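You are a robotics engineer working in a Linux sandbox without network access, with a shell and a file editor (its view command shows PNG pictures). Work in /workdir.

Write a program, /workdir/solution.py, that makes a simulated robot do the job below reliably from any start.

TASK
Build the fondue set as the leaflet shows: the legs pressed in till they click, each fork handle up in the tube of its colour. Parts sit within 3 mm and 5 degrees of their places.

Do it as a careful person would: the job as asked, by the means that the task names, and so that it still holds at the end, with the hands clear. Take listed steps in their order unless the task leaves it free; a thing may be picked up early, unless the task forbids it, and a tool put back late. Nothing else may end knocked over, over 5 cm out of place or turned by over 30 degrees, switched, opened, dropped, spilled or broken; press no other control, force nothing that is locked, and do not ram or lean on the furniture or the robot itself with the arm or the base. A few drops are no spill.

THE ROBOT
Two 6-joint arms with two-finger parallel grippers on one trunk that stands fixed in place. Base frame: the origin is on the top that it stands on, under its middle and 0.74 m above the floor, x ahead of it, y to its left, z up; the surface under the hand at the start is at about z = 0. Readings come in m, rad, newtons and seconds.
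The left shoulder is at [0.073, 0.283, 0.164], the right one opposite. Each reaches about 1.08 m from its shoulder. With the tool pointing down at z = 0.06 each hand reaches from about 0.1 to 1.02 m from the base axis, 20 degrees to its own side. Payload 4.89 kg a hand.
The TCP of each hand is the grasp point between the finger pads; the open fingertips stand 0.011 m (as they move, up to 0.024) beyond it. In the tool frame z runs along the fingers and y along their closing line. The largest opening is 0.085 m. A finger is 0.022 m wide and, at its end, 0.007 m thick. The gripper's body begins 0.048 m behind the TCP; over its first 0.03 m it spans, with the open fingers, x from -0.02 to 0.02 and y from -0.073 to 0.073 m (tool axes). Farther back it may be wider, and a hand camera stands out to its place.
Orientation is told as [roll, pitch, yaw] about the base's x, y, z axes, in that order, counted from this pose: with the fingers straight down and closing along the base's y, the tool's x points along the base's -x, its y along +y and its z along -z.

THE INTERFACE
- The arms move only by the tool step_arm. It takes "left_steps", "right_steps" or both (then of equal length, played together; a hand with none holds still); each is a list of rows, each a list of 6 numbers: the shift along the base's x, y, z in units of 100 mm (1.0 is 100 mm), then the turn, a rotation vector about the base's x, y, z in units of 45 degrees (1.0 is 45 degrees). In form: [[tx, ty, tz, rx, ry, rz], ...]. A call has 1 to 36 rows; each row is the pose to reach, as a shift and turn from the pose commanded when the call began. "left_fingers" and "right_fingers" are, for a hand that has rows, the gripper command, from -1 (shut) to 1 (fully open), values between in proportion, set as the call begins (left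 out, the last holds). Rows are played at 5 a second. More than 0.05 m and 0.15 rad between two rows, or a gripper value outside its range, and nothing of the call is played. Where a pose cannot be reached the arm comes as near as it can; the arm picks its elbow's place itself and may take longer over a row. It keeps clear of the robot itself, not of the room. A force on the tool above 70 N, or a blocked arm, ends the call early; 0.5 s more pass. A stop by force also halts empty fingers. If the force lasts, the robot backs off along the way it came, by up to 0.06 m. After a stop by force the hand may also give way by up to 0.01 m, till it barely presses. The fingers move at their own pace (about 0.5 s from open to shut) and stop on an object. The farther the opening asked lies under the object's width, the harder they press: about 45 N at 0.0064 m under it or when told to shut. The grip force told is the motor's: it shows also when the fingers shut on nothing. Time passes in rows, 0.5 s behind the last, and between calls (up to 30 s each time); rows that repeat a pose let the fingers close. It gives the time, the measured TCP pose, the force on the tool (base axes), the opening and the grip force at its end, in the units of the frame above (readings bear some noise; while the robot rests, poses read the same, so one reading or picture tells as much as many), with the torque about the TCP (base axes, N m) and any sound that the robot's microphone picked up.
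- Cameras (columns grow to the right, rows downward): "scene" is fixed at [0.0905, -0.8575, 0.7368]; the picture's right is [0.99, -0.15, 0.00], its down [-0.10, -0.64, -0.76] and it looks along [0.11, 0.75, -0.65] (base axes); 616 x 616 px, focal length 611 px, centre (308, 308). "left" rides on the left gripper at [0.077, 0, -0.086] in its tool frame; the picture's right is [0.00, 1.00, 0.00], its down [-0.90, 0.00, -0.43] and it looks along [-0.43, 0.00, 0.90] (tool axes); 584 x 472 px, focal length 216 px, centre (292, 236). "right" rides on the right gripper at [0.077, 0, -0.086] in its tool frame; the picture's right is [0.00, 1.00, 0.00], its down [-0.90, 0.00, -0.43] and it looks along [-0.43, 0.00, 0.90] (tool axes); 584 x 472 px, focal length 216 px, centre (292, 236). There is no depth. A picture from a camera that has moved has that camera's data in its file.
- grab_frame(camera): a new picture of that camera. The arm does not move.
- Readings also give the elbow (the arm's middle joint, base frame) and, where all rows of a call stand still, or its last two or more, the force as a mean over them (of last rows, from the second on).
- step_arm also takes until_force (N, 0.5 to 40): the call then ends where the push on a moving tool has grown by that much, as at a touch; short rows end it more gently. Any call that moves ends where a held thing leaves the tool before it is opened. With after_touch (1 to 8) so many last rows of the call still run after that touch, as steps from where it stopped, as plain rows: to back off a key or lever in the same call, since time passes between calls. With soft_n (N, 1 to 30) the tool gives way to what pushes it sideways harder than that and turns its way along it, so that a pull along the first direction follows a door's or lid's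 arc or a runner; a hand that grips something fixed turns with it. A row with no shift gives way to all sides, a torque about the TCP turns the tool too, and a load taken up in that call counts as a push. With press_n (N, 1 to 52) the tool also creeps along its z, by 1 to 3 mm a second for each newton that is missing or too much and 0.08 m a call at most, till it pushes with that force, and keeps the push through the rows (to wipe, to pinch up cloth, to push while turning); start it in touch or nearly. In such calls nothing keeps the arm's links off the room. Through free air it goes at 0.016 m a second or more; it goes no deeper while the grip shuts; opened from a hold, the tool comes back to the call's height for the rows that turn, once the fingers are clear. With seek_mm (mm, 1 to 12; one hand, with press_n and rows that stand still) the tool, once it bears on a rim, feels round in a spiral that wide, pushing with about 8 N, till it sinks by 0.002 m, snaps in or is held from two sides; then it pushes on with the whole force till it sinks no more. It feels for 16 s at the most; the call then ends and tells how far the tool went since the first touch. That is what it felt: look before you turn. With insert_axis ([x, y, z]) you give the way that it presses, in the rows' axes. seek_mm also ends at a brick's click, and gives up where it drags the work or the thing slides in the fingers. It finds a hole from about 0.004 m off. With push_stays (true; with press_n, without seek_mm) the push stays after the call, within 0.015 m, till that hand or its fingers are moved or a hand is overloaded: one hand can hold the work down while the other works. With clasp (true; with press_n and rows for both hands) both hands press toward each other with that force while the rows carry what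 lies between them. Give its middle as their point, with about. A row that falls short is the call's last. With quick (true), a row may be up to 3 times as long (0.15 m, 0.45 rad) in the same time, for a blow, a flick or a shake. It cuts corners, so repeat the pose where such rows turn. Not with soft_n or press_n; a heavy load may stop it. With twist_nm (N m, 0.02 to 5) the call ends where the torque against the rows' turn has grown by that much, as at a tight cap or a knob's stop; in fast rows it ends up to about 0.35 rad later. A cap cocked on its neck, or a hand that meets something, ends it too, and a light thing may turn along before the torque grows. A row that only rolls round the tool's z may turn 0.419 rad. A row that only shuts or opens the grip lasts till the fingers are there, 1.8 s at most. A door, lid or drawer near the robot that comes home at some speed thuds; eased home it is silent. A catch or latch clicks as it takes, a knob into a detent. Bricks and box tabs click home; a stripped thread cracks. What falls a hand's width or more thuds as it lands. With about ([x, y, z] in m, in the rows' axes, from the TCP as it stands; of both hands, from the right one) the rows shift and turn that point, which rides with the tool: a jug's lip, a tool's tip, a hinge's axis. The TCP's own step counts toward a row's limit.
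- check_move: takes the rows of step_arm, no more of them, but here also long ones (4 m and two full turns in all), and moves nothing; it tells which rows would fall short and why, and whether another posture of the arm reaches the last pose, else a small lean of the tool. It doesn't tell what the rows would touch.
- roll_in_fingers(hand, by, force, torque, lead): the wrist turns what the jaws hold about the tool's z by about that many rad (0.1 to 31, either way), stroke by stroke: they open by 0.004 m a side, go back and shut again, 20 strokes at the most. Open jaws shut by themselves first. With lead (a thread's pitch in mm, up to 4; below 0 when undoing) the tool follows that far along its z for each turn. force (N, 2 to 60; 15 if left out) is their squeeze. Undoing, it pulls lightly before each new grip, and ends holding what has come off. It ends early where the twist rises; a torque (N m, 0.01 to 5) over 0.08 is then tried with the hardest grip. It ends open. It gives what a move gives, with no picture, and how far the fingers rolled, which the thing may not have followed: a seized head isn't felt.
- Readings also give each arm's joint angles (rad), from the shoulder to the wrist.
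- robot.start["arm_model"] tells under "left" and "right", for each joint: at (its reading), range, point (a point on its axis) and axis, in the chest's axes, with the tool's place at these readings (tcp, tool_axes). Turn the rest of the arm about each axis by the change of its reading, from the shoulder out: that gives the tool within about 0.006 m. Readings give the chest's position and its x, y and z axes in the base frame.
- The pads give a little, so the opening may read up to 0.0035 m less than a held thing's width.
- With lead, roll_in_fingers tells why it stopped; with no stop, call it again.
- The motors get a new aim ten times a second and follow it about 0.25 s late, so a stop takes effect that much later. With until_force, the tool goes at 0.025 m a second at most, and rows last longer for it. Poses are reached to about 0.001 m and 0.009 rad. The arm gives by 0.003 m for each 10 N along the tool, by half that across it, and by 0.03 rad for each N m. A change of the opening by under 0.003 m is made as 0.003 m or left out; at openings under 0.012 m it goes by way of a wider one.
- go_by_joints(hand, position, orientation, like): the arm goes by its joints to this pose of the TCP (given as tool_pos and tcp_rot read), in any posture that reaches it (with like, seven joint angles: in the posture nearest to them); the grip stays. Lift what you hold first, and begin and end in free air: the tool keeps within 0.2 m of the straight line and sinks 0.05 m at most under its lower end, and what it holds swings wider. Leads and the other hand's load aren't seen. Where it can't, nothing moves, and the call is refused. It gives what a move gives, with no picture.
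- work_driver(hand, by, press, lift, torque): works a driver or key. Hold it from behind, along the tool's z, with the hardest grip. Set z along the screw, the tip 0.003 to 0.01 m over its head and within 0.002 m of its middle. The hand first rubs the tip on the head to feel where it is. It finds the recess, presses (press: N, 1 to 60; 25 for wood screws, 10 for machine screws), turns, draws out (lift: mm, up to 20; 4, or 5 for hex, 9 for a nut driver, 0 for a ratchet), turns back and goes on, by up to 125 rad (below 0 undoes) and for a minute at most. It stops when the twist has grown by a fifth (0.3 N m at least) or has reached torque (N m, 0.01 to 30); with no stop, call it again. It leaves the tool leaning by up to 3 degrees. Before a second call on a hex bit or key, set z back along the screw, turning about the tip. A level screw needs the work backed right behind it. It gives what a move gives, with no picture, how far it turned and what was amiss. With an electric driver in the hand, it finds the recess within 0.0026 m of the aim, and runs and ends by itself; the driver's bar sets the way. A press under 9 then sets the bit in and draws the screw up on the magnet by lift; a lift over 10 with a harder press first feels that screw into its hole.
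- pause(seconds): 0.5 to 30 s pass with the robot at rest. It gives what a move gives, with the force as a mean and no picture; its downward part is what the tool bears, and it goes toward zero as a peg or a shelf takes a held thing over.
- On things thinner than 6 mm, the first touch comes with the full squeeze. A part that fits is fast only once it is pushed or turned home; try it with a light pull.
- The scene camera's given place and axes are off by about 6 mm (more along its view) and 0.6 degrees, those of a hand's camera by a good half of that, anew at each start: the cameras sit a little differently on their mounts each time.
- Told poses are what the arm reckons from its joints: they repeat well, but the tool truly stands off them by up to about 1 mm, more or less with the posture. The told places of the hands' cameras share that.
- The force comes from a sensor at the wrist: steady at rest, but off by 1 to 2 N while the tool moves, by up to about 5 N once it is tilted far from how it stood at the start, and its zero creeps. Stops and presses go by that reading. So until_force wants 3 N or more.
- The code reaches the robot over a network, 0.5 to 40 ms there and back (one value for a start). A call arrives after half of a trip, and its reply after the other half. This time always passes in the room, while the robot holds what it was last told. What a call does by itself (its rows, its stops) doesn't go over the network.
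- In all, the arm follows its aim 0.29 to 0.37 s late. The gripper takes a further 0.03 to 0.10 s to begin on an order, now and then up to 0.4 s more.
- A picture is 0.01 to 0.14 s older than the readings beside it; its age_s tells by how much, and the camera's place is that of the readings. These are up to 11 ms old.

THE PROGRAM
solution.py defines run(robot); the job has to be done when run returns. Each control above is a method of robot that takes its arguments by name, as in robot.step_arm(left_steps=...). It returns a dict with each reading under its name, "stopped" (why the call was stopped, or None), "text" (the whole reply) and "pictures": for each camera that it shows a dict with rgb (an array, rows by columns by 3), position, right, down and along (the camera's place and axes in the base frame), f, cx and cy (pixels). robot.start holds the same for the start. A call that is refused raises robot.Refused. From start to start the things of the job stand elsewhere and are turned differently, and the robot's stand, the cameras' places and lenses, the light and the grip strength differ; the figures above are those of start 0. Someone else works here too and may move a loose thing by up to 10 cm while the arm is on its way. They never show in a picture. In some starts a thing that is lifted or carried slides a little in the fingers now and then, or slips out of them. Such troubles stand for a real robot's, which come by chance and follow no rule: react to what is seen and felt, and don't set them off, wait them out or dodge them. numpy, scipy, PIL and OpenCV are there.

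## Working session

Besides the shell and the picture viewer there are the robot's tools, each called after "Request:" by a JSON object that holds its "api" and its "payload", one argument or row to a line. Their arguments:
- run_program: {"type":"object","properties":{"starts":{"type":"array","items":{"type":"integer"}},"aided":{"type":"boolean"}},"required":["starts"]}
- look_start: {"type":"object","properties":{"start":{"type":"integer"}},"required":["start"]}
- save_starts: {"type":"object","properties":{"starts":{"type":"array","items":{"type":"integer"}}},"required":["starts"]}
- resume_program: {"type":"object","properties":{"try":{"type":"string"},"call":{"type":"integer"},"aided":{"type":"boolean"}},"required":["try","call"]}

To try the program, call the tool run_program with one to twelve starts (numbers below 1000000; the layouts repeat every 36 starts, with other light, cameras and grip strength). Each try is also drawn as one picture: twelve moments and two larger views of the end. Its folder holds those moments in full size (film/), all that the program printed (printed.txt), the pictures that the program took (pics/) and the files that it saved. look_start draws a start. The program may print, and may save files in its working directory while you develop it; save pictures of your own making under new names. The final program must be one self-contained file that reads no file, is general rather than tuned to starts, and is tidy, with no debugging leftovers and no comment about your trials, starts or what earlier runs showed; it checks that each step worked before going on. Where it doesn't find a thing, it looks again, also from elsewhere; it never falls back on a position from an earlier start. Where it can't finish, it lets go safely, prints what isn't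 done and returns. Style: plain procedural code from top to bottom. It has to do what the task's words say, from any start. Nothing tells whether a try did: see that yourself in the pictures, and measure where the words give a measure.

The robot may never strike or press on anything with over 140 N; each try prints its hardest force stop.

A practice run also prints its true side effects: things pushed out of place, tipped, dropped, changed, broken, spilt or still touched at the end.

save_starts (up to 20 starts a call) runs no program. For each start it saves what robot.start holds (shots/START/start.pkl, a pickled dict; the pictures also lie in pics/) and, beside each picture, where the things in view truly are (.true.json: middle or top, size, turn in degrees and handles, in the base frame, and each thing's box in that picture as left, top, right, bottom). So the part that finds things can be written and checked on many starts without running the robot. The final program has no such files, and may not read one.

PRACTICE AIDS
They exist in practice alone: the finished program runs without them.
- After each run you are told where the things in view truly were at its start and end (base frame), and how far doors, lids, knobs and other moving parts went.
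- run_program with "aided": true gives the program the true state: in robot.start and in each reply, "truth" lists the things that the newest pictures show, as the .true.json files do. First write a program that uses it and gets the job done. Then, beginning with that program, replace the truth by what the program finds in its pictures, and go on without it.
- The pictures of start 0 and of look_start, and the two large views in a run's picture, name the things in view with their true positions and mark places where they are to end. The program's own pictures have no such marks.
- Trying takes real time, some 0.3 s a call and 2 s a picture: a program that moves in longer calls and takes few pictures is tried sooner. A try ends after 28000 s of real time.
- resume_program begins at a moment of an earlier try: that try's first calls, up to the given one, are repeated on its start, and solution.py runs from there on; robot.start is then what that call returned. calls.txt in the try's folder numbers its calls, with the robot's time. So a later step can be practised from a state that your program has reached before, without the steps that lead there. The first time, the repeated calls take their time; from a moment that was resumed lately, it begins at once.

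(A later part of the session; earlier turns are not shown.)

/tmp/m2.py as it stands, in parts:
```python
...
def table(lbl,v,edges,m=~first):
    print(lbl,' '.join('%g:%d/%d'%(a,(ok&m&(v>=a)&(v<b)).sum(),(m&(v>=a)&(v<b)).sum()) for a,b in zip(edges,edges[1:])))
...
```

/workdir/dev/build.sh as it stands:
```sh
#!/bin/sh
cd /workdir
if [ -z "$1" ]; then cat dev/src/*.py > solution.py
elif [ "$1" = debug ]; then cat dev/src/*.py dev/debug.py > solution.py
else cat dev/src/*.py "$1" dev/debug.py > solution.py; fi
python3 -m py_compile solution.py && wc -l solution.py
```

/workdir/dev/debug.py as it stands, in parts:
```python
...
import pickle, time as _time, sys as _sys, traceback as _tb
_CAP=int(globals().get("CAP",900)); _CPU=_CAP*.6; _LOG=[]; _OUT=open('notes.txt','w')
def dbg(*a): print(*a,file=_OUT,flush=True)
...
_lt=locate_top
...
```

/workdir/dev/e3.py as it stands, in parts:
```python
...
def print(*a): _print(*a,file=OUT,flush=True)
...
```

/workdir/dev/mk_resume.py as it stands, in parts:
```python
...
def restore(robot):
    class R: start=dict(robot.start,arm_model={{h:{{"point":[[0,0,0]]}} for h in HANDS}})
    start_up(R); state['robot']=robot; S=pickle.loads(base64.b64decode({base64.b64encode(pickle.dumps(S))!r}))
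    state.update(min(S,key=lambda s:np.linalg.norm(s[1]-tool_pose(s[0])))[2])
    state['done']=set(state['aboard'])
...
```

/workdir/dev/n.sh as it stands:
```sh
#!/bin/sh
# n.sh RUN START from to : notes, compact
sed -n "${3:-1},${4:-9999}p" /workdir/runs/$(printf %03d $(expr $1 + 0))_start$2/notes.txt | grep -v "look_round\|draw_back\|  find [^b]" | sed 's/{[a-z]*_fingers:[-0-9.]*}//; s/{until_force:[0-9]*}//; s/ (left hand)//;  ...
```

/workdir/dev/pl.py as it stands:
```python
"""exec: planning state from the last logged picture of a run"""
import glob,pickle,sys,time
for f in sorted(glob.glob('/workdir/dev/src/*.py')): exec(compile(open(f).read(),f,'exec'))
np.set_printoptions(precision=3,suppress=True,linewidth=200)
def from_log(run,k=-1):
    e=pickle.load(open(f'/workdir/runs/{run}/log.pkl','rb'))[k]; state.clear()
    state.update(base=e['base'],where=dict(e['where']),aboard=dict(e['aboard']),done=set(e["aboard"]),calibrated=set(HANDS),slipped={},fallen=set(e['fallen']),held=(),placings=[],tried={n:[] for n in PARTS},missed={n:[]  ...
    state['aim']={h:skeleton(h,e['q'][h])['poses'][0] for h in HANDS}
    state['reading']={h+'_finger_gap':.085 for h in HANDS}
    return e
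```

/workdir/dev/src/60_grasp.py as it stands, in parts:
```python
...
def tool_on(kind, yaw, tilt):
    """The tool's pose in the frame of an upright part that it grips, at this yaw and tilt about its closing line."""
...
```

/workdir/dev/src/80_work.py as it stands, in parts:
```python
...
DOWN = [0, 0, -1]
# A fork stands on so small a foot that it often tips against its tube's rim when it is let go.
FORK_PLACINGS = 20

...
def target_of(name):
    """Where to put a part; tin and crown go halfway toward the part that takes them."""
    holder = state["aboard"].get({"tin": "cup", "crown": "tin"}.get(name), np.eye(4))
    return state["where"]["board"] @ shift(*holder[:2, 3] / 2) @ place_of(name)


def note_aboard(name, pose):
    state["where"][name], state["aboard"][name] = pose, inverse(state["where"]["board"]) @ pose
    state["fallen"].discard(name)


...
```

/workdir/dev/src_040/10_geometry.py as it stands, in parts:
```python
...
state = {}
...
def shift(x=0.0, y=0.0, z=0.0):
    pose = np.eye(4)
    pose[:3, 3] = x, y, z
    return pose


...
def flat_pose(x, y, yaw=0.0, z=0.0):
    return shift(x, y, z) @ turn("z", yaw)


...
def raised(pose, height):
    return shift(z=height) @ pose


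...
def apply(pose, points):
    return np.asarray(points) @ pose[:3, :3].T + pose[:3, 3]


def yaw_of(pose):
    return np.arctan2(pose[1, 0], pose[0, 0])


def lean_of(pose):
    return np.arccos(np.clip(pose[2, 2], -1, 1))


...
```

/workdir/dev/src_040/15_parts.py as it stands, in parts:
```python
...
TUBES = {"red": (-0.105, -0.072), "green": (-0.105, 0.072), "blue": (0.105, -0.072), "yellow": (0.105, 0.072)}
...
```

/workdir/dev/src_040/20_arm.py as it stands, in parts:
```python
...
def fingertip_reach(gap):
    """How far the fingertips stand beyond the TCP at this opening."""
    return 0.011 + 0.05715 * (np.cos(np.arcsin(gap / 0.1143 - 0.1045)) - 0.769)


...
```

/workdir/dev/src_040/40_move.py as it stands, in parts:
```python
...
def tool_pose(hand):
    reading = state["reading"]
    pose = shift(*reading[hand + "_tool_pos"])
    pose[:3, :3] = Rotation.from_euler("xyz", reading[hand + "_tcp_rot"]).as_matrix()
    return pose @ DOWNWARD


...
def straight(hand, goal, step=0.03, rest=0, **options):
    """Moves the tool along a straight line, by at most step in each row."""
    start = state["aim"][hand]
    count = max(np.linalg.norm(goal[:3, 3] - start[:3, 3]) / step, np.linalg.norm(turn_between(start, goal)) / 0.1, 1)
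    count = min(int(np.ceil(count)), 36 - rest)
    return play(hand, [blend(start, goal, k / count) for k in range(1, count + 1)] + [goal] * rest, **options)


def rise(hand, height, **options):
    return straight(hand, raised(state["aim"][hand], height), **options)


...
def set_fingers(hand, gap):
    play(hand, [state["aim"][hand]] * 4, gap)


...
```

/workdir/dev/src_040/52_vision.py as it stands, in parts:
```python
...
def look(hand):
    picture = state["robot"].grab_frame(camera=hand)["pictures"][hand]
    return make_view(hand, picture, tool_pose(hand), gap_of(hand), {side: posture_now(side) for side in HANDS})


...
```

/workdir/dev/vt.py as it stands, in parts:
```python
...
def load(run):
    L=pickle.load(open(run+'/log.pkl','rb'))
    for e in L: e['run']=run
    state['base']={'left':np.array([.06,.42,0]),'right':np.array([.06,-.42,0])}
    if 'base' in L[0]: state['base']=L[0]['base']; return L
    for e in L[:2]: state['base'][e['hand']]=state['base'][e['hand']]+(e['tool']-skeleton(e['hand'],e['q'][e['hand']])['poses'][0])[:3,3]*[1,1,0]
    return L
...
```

```bash
cd /workdir; cat >> /tmp/m2.py <<'E'
print('----')
m=~first
for key in ('tool','after'):
    sy=np.degrees([r[key][2,1] for r in R]); sx=np.degrees([r[key][2,0] for r in R])
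    print(key,'slope y sd %.2f mean %.2f; x sd %.2f mean %.2f'%(sy[m].std(),sy[m].mean(),sx[m].std(),sx[m].mean()))
    table(' y',sy,np.arange(-.6,.61,.15).round(2)); table(' x',sx,np.arange(-.6,.61,.15).round(2))
# true middle against the tool while held, in tool axes
rel=np.array([(np.array(r['b']['centre'])-r['tool'][:3,3])@r['tool'][:3,:3] for r in R])*1000
print('held middle in tool: mean',rel[m].mean(0),'sd',rel[m].std(0))
table('rel x',rel[:,0],np.arange(-3,3.1,.75)); table('rel y',rel[:,1],np.arange(-3,3.1,.75))
table('held tilt',np.array([r['b']['tilt'] for r in R]),[0,1,2,3,9])
print('held z',np.unique([r['b']['centre'][2] for r in R if not r['first']],return_counts=True))
table('TCP z',np.array([r['tool'][2,3] for r in R])*1000,np.arange(188,193,.5))
# foot against the tube's middle
ft=np.array([np.linalg.norm((np.linalg.inv(r['board'])@r['before'])[:2,3]-TUBES[r['name'].split()[0]]) for r in R])*1000
table('foot off',ft,np.arange(0,4,.5))
import collections
C=collections.defaultdict(list)
for r,o in zip(R,ok): C[r['run']].append(o)
print(sorted((round(np.mean(v),2),len(v)) for v in C.values() if len(v)>=8))
E
OPENBLAS_NUM_THREADS=1 python3 /tmp/m2.py | sed -n '/----/,$p' | sed 's/np.float64//g'; head -50 dev/e11.py | cut -c1-170; cat dev/mk_resume.py | head -20
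```

```text
----
tool slope y sd 0.12 mean 0.01; x sd 0.13 mean -0.01
 y -0.6:0/0 -0.45:0/0 -0.3:15/69 -0.15:33/223 0:86/461 0.15:17/72 0.3:1/5 0.45:0/0
 x -0.6:0/0 -0.45:0/5 -0.3:22/93 -0.15:36/225 0:82/427 0.15:10/78 0.3:2/2 0.45:0/0
after slope y sd 0.15 mean -0.01; x sd 0.46 mean -0.09
 y -0.6:1/2 -0.45:4/18 -0.3:12/81 -0.15:50/230 0:76/402 0.15:6/87 0.3:3/9 0.45:0/1
 x -0.6:9/64 -0.45:13/73 -0.3:20/120 -0.15:26/120 0:34/188 0.15:21/96 0.3:5/33 0.45:4/33
held middle in tool: mean [ 0.168  0.006 81.4  ] sd [1.092 0.499 0.292]
rel x -3:0/3 -2.25:10/31 -1.5:20/122 -0.75:41/207 0:39/231 0.75:30/156 1.5:9/56 2.25:2/12
rel y -3:0/0 -2.25:0/1 -1.5:13/51 -0.75:61/364 0:73/360 0.75:5/54 1.5:0/0 2.25:0/0
held tilt 0:118/657 1:30/160 2:3/7 3:1/6
held z (array([0.109]), array([830]))
TCP z 188:0/0 188.5:0/0 189:0/0 189.5:10/54 190:74/407 190.5:66/348 191:2/21 191.5:0/0 192:0/0
foot off 0:152/830 0.5:0/0 1:0/0 1.5:0/0 2:0/0 2.5:0/0 3:0/0
[((0.1), 41), ((0.11), 47), ((0.11), 53), ((0.12), 32), ((0.12), 51), ((0.13), 23), ((0.13), 30), ((0.13), 31), ((0.14), 28), ((0.14), 36), ((0.17), 23), ((0.17), 23), ((0.17), 24), ((0.17), 24), ((0.18), 22), ((0.18), 22), ((0.18), 22), ((0.19), 21), ((0.19), 21), ((0.19), 21), ((0.2), 20), ((0.2), 25), ((0.2), 30), ((0.21), 19), ((0.23), 22), ((0.24), 17), ((0.24), 17), ((0.24), 17), ((0.25), 12), ((0.25), 16), ((0.27), 15), ((0.27), 22), ((0.28), 18), ((0.28), 18), ((0.28), 18), ((0.29), 14), ((0.31), 13), ((0.31), 13), ((0.31), 16), ((0.31), 16), ((0.33), 12), ((0.44), 9), ((0.62), 8)]

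import pickle,base64
def restore(robot):
    class R: start=dict(robot.start,arm_model={h:{"point":[[0,0,0]]} for h in HANDS})
    start_up(R); state['robot']=robot; S=pickle.loads(base64.b64decode(b'gASVIBkAAAAAAABdlIwEbGVmdJSMFm51bXB5Ll9jb3JlLm11bHRpYXJyYXmUjAxfcmVjb25zdHJ1Y3SUk5SMBW51bXB5lIwHb
    state.update(min(S,key=lambda s:np.linalg.norm(s[1]-tool_pose(s[0])))[2])
    state['done']=set(state['aboard'])

def run(robot):
    restore(robot); rng=np.random.default_rng(0); hand='left'; name='green fork'
    note_aboard(name,target_of(name)); G=tool_on('fork',0,0)
    def best(C,heads):
        picks=np.array([flat_pose(*C[:2,3],h,.016)@G for h in heads]); c=pose_costs(hand,picks,.07,.042,None,(name,))
        return picks[np.argmin(c)] if np.isfinite(c).any() else None
    def lv(P,T): return np.round(np.degrees([P[:3,2]@T[:3,0],P[:3,2]@T[:3,1]]),2)
    p=best(target_of(name),np.arange(12)*.52); travel(hand,[raised(p,.07),p],.042); locate_board(look(hand)); C=flat_pose(*target_of(name)[:2,3],0,.016)
    P=locate_top(name,look(hand),C)
    for trial in range(40):
        if lean_of(P)<.03:
            h=rng.uniform(0,3.14); p=best(C,[h,h+np.pi]); s=rng.choice([-1,1])
            rise(hand,.06,step=.02); travel(hand,[raised(p,.06),p],.042); straight(hand,p,step=.02)
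            straight(hand,p@shift(0,s*.0225),step=.003); straight(hand,p,step=.01,rest=1)
            P=locate_top(name,look(hand),C)
        h=np.arctan2(P[1,2],P[0,2]); p=best(C,[h+np.pi/2,h-np.pi/2])
        if p is None: dbg('R no heading'); P=C; continue
        rise(hand,.06,step=.02); travel(hand,[raised(p,.06),p],.042); straight(hand,p,step=.02,rest=2)
        seen=locate_top(name,look(hand),C); s=np.sign(seen[:3,2]@p[:3,1]); V=trial%4; half=gap_of(hand)/2
        if V<3:
            end=half-.0065-[.001,.001,.002][V]
            straight(hand,p@shift(0,-s*max(half-.0065-.0125,0)),step=.003)
            straight(hand,p@shift(0,-s*end),step=[.001,.0004,.001][V],rest=3)
        else:
            play(hand,[state['aim'][hand]]*6,.0155)
        mid=locate_top(name,look(hand),C)
        if V<3: straight(hand,p,step=.004,rest=2)
        else: set_fingers(hand,.042)
        P=locate_top(name,look(hand),C); t=[t for t in _LOG[-1]['truth'] if t['name'].startswith('green')][0]
        dbg('R',trial,'V%d'%V,'seen',lv(seen,p),'mid',mid is None or lv(mid,p),'end',lv(P,p),t['tilt'],t['centre'][:2])
CAP=1300
"""mk_resume.py RUNDIR:CALL ... : prints python that restores the state logged at the last picture up to that call"""
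import sys,pickle,base64
S=[]
for a in sys.argv[1:]:
    r,c=a.split(':'); L=pickle.load(open('/workdir/runs/'+r+'/log.pkl','rb')); e=[e for e in L if e['call']<=int(c)][-1]
    S.append((e['hand'],e['tool'],{k:e[k] for k in('base','mount','where','aboard')}))
print(f'''
import pickle,base64
def restore(robot):
    class R: start=dict(robot.start,arm_model={{h:{{"point":[[0,0,0]]}} for h in HANDS}})
    start_up(R); state['robot']=robot; S=pickle.loads(base64.b64decode({base64.b64encode(pickle.dumps(S))!r}))
    state.update(min(S,key=lambda s:np.linalg.norm(s[1]-tool_pose(s[0])))[2])
    state['done']=set(state['aboard'])
''')
```

```bash
cd /workdir; sed -i 's/^FORK_PLACINGS = 20/FORK_PLACINGS = 50/' dev/src/80_work.py; W=120 sh dev/n.sh 41 413 296 326 | grep "#\|locate"; python3 - <<'E'
import pickle
L=pickle.load(open('/workdir/runs/041_start413/log.pkl','rb'))
for e in L:
    if 'red' in e['tag'] and e['tag'].startswith('install'): print(e['call'],e['tag'],e['hand'],[t['tilt'] for t in e['truth'] if t['name'].startswith('red')],end=' | ')
E
```

```text
#214 put:1761 l t=379.7 p=[0.492 0.0207 0.2498] F=[-0.2 0.0 0.4] g=0.0127  
#215 lower:1719 l t=386.5 p=[0.4922 0.0202 0.19] F=[-0.3 0.3 1.0] g=0.0127  ['stopped in row 31
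#216 rise:502 l t=387.4 p=[0.4924 0.0203 0.1929] F=[-0.2 0.1 -0.2] g=0.0127  
#217 meets_wall:1731 l t=389.1 p=[0.4936 0.0224 0.1929] F=[-1.0 -1.0 -0.5] g=0.0127  ['stopped in row 6
#218 meets_wall:1732 l t=390.2 p=[0.4919 0.0205 0.1932] F=[0.1 0.1 -0.5] g=0.0127  
#219 meets_wall:1733 l t=391.9 p=[0.4922 0.0204 0.1901] F=[-0.1 -0.4 0.0] g=0.0127  
#220 let_go:1611 l t=393.6 p=[0.4922 0.0204 0.1901] F=[-0.1 0.0 0.2] g=0.0424  
#221 rise:502 l t=395.2 p=[0.4922 0.0205 0.26] F=[0.2 0.5 -0.5] g=0.0424  
locate red fork v66 score 0.69 <493.3 19.6 16.0 y170.2 l2.8> ERR -0.1 -0.9 -0.6 tilt 3
#223 attempt:1877 l t=399.8 p=[0.4386 0.4842 0.3602] F=[-0.2 0.4 0.2] g=0.0424  
#224 attempt:1877 r t=402.9 p=[0.5416 -0.235 0.36] F=[0.3 0.2 -0.1] g=0.0421  
#225 attempt:1877 r t=405.9 p=[0.4933 0.0194 0.2607] F=[0.2 1.0 -0.8] g=0.0421  
locate red fork v67 score 0.76 <493.7 20.7 16.0 y170.2 l2.6> ERR 0.4 -0.7 -0.6 tilt 3
locate red fork v67 score 0.76 <493.7 20.7 16.0 y170.1 l2.7> ERR 0.4 -0.7 -0.6 tilt 3
#227 grip:1652 r t=407.1 p=[0.4938 0.0207 0.25] F=[-0.1 -0.4 1.3] g=0.0421  
#228 grip:1653 r t=410.6 p=[0.4937 0.0207 0.1903] F=[-0.1 0.6 0.2] g=0.0421  
locate red fork v68 score 0.82 <493.7 20.7 16.0 y170.1 l2.6> ERR 0.4 -0.4 -0.6 tilt 3
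#230 grip:1663 r t=412.4 p=[0.4937 0.0205 0.1904] F=[0.2 0.3 0.2] g=0.0127  
#232 grip:1678 r t=413.9 p=[0.4947 0.022 0.1904] F=[-0.5 -0.4 0.7] g=0.0127  
#233 let_go:1611 r t=415.5 p=[0.4947 0.022 0.1904] F=[-0.4 -0.3 0.5] g=0.0424  
#234 rise:502 r t=417.2 p=[0.4942 0.0218 0.2604] F=[-0.7 0.5 -0.5] g=0.0424  
200 install:1819 red fork left [0] | 222 install:1840 red fork left [3] | 226 install:1819 red fork right [3] | 235 install:1840 red fork right [4] | 238 install:1819 red fork left [4] | 247 install:1840 red fork left [3] | 249 install:1819 red fork left [3] | 258 install:1840 red fork left [3] | 261 install:1819 red fork right [3] | 270 install:1840 red fork right [3] | 273 install:1819 red fork left [3] | 282 install:1840 red fork left [3] | 285 install:1819 red fork right [3] | 294 install:1840 red fork right [2] | 296 install:1819 red fork right [2] | 305 install:1840 red fork right [3] | 307 install:1819 red fork right [3] | 316 install:1840 red fork right [3] | 318 install:1819 red fork right [3] | 327 install:1840 red fork right [3] | 331 install:1819 red fork left [3] | 340 install:1840 red fork left [3] | 342 install:1819 red fork left [3] | 351 install:1840 red fork left [3] | 353 install:1819 red fork left [3] | 362 install:1840 red fork left [3] | 364 install:1819 red fork left [3] | 373 install:1840 red fork left [3] | 375 install:1819 red fork left [3] | 384 install:1840 red fork left [3] | 386 install:1819 red fork left [3] | 395 install:1840 red fork left [3] | 397 install:1819 red fork left [3] | 406 install:1840 red fork left [3] | 408 install:1819 red fork left [3] | 417 install:1840 red fork left [0] | 666 install:1819 red fork right [0] | 
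```

```bash
cd /workdir; python3 dev/mk_resume.py 041_start413:222 > dev/e19.py; cat >> dev/e19.py <<'E'
def run(robot):
    restore(robot); rng=np.random.default_rng(0); hand='left'; name='red fork'
    note_aboard(name,target_of(name)); p=raised(state['aim'][hand],-.07); C=flat_pose(*target_of(name)[:2,3],0,.016)
    p=flat_pose(*C[:2,3],yaw_of(p)+np.pi,.016)@tool_on('fork',0,0)
    def lv(P): return None if P is None else np.round(np.degrees([P[:3,2]@p[:3,0],P[:3,2]@p[:3,1]]),2)
    def tr():
        t=[t for t in _LOG[-1]['truth'] if t['name'].startswith('red')][0]; return t['tilt'],t['centre'][:2]
    above=raised(p,.045); straight(hand,above,rest=1); P=_lt(name,look(hand),C)
    for trial in range(30):
        if lean_of(P)<.02:
            s=rng.choice([-1,1]); set_fingers(hand,.042); straight(hand,p,step=.02)
            straight(hand,p@shift(0,s*.0225),step=.003); straight(hand,p,step=.01,rest=1); straight(hand,above,rest=1)
            P=_lt(name,look(hand),C)
        V=trial%3; force=[5,10,3][V]
        top=apply(P,[0,0,.185]); tool=p.copy(); tool[:3,3]=top+[0,0,fingertip_reach(0)+.005]
        set_fingers(hand,0); straight(hand,tool,step=.01,rest=1)
        rise(hand,-.012,step=.001,until_force=3); z=tool_pose(hand)[2,3]
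        goal=state['aim'][hand].copy(); goal[:2,3]=C[:2,3]
        straight(hand,goal,step=.001,rest=3,press_n=force,insert_axis=DOWN); F=state['reading'][hand+'_contact_force']; off=np.round((tool_pose(hand)[:2,3]-C[:2,3])*1000,1)
        rise(hand,.006,step=.0005); straight(hand,above,rest=1); set_fingers(hand,.042)
        Q=_lt(name,look(hand),C)
        dbg('R',trial,'V%d'%V,'from',lv(P),'z',z,'F',F,'off',off,'end',lv(Q),tr()); P=Q
        if P is None: break
CAP=1300
E
sh dev/build.sh dev/e19.py
```

```text
2069 solution.py
```

Request:
{"api": "resume_program", "payload": {
  "try": "041_start413",
  "call": 222,
  "aided": true
}}

```text
start 413: the program ran to its end; ended at 893 s after 284 calls; force stops 0; side effects: none; picture: runs/042_start413/film.png
truly, at the start (base frame, m): basalt board middle [0.378, -0.033, 0.036], turned 170.0 degrees; burner cup middle [0.323, -0.335, 0.012], turned 46.0 degrees; fuel tin middle [0.121, -0.057, 0.016], turned -66.0 degrees; flame crown middle [0.335, -0.206, 0.009], turned 141.0 degrees; stand ring middle [0.398, 0.22, 0.005], turned 92.0 degrees; enamel caquelon middle [0.255, -0.512, 0.035], turned -90.0 degrees; green dipping fork middle [0.268, 0.362, 0.101], turned -76.0 degrees; blue dipping fork middle [0.321, 0.375, 0.101], turned -76.0 degrees; yellow dipping fork middle [0.374, 0.389, 0.101], turned -76.0 degrees; red dipping fork middle [0.428, 0.402, 0.101], turned -76.0 degrees; stand leg middle [0.23, 0.26, 0.057], turned 72.0 degrees; stand leg middle [0.213, 0.208, 0.057], turned 72.0 degrees; stand leg middle [0.196, 0.155, 0.057], turned 72.0 degrees; leaflet middle [0.658, -0.057, 0.133], turned -89.0 degrees; fork rack middle [0.348, 0.382, 0.016], turned 14.0 degrees
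truly, at the end (base frame, m): basalt board middle [0.378, -0.033, 0.036], turned 170.0 degrees; stand ring middle [0.378, -0.033, 0.109], turned 50.0 degrees; enamel caquelon middle [0.38, -0.033, 0.137], turned -10.0 degrees; blue dipping fork middle [0.321, 0.375, 0.101], turned -76.0 degrees; red dipping fork middle [0.49, 0.022, 0.109], turned -110.0 degrees; stand leg middle [0.328, 0.009, 0.065], turned 62.0 degrees; leaflet middle [0.658, -0.057, 0.133], turned -89.0 degrees; leg rack middle [0.213, 0.208, 0.016], turned -108.0 degrees; fork rack middle [0.348, 0.382, 0.016], turned 14.0 degrees
```

```bash
cd /workdir; d=$(ls -d runs/042*); grep "^R\|Error\|Trace" $d/notes.txt | cut -c1-170
```

```text
R 0 V0 from [ 2.26 -0.81] z 0.2242 F [-0.2, 0.5, 5.0] off [-0.9 -0.7] end [-1.15  1.46] (1, [0.496, 0.022])
R 1 V1 from [-1.15  1.46] z 0.2244 F [-0.3, 0.4, 9.3] off [0.9 0. ] end [ 1.92 -1.2 ] (3, [0.49, 0.02])
R 2 V2 from [ 1.92 -1.2 ] z 0.2243 F [-0.7, -0.2, 3.2] off [-0.2 -0.3] end [ 2.45 -0.82] (3, [0.489, 0.021])
R 3 V0 from [ 2.45 -0.82] z 0.2245 F [-0.9, 0.3, 5.2] off [-0.  -0.2] end [-3.22  0.08] (3, [0.497, 0.018])
R 4 V1 from [-3.22  0.08] z 0.2243 F [0.3, 0.7, 8.9] off [ 0.9 -0.2] end [ 0.18 -2.53] (3, [0.491, 0.017])
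R 5 V2 from [ 0.18 -2.53] z 0.2243 F [-0.4, 0.0, 2.6] off [-0.7 -0.1] end [-0.57 -0.12] (1, [0.494, 0.02])
R 6 V0 from [-0.11  3.03] z 0.2243 F [0.0, 0.0, 4.4] off [ 0.4 -0.5] end [2.04 1.89] (3, [0.491, 0.024])
R 7 V1 from [2.04 1.89] z 0.2242 F [0.0, 0.3, 9.1] off [ 0.8 -0.1] end [-1.03  0.26] (0, [0.495, 0.019])
R 8 V2 from [-1.51  3.01] z 0.2242 F [0.3, 0.7, 2.9] off [-0.   0.4] end [-1.96 -2.35] (3, [0.494, 0.016])
R 9 V0 from [-1.96 -2.35] z 0.2243 F [0.3, -0.2, 6.3] off [ 0.5 -0.8] end [ 2.05 -0.67] (3, [0.489, 0.021])
R 10 V1 from [ 2.05 -0.67] z 0.2243 F [-0.4, 0.1, 8.9] off [-0.5 -0.2] end [ 2.51 -0.63] (3, [0.489, 0.021])
R 11 V2 from [ 2.51 -0.63] z 0.2242 F [-0.4, 0.3, 2.5] off [-0.9 -0.7] end [-1.13  2.82] (3, [0.496, 0.023])
R 12 V0 from [-1.13  2.82] z 0.2242 F [-0.2, 0.5, 4.1] off [ 0.2 -0.3] end [-0.5  -0.12] (0, [0.494, 0.019])
R 13 V1 from [0.47 3.13] z 0.2242 F [0.7, 0.6, 11.0] off [ 0.3 -0.3] end [1.99 1.07] (3, [0.49, 0.023])
R 14 V2 from [1.99 1.07] z 0.2242 F [-0.8, 0.8, 3.1] off [-0.3  0.5] end [ 1.99 -1.08] (3, [0.49, 0.02])
R 15 V0 from [ 1.99 -1.08] z 0.2243 F [-0.6, -0.1, 4.6] off [-0.3  0.3] end [-0.13  0.23] (1, [0.494, 0.02])
R 16 V1 from [ 0.63 -2.51] z 0.224 F [-0.3, 0.2, 8.9] off [ 0.3 -0.3] end [-0.8   0.62] (0, [0.495, 0.021])
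R 17 V2 from [-0.53 -2.72] z 0.2242 F [-0.2, -0.4, 3.0] off [0.1 0. ] end [-0.53  0.42] (0, [0.494, 0.02])
R 18 V0 from [ 1.03 -2.5 ] z 0.2243 F [-0.6, -0.2, 4.8] off [-0.2  0. ] end [-2.98 -1.1 ] (3, [0.497, 0.017])
R 19 V1 from [-2.98 -1.1 ] z 0.2242 F [0.0, -0.2, 10.6] off [ 0.2 -0.5] end [-2.5   2.34] (3, [0.498, 0.022])
R 20 V2 from [-2.5   2.34] z 0.2243 F [-0.1, 0.0, 3.6] off [-0.2  0. ] end [ 0.93 -0.2 ] (2, [0.491, 0.021])
R 21 V0 from [ 0.56 -2.59] z 0.2243 F [-0.3, -0.2, 5.0] off [-0.  -0.6] end [ 0.2 -2.7] (3, [0.491, 0.017])
R 22 V1 from [ 0.2 -2.7] z 0.224 F [-0.5, -0.2, 9.3] off [-0.1 -0.5] end [-2.86  1.33] (3, [0.498, 0.02])
R 23 V2 from [-2.86  1.33] z 0.2242 F [0.4, 0.3, 3.0] off [0.4 0.2] end [1.91 1.85] (3, [0.492, 0.024])
R 24 V0 from [1.91 1.85] z 0.2244 F [-0.1, 0.8, 4.7] off [0.3 0.2] end [ 1.76 -0.86] (3, [0.49, 0.02])
R 25 V1 from [ 1.76 -0.86] z 0.2245 F [-0.2, 0.3, 8.7] off [0.1 0.1] end [ 2.51 -0.12] (3, [0.489, 0.021])
R 26 V2 from [ 2.51 -0.12] z 0.2243 F [-1.0, 0.2, 3.1] off [-0.4 -0.1] end [0.47 3.02] (3, [0.494, 0.025])
R 27 V0 from [0.47 3.02] z 0.2242 F [0.0, 0.5, 4.5] off [0.2 0. ] end [2.16 0.97] (3, [0.49, 0.023])
R 28 V1 from [2.16 0.97] z 0.224 F [-0.4, 0.6, 9.2] off [ 1.  -0.3] end [-1.38  3.08] (3, [0.497, 0.023])
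R 29 V2 from [-1.38  3.08] z 0.2243 F [0.1, 0.5, 2.9] off [ 0.3 -0.3] end [2.47 0.16] (3, [0.49, 0.022])
```

```bash
cd /workdir; grep -n "FORK_PLACINGS" dev/src/*.py
sed -i 's/get("CAP",900)/get("CAP",1600)/' dev/debug.py; sh dev/build.sh debug; W=200 sh dev/n.sh 41 406 186 196
```

```text
dev/src/80_work.py:7:FORK_PLACINGS = 50
dev/src/80_work.py:235:    limit = 0.0025 if name not in FORKS else 0.002 if state["placings"].count(name) < FORK_PLACINGS else 0.007
dev/src/90_run.py:48:    for _ in range(6 + sum(FORK_PLACINGS + 4 if name in FORKS else 6 for name in names)):
2037 solution.py
#135 rise:502 l t=266.8 p=[0.3514 0.017 0.1904] F=[0.3 -0.2 -1.2] g=0.034  
<<< install  -> True  (1.1s)
#136 attempt:1877 l t=272.0 p=[0.1878 0.2558 0.1597] F=[0.0 -0.6 0.1] g=0.034  
>>> install [second leg left <0.0 0.0 82.2 y-120.0 l180.0> None]
locate second leg v42 score 0.94 <184.2 264.8 8.0 y-0.0 l0.0> ERR 0.2 0.8 0.0
#138 grip:1652 l t=273.1 p=[0.1849 0.2648 0.1502] F=[0.6 -0.9 0.2] g=0.034  
#139 grip:1653 l t=275.1 p=[0.1842 0.265 0.1273] F=[0.2 -0.9 0.4] g=0.034  ["left hand out of reach approached as far as the arm can: row 6 (row 6: the arm would meet the robot's body; short by 0.005 
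locate second leg v43 score 0.93 <184.0 264.7 8.0 y-0.0 l0.0> ERR 0.0 0.7 0.0
#141 let_go:1611 l t=276.8 p=[0.1842 0.265 0.1273] F=[0.3 -0.9 0.1] g=0.034  
#142 rise:502 l t=278.5 p=[0.1841 0.2652 0.1978] F=[-0.1 -0.6 -0.3] g=0.034  
grip [second leg left <0.0 0.0 82.2 y-120.0 l180.0> v42] -> None  
```

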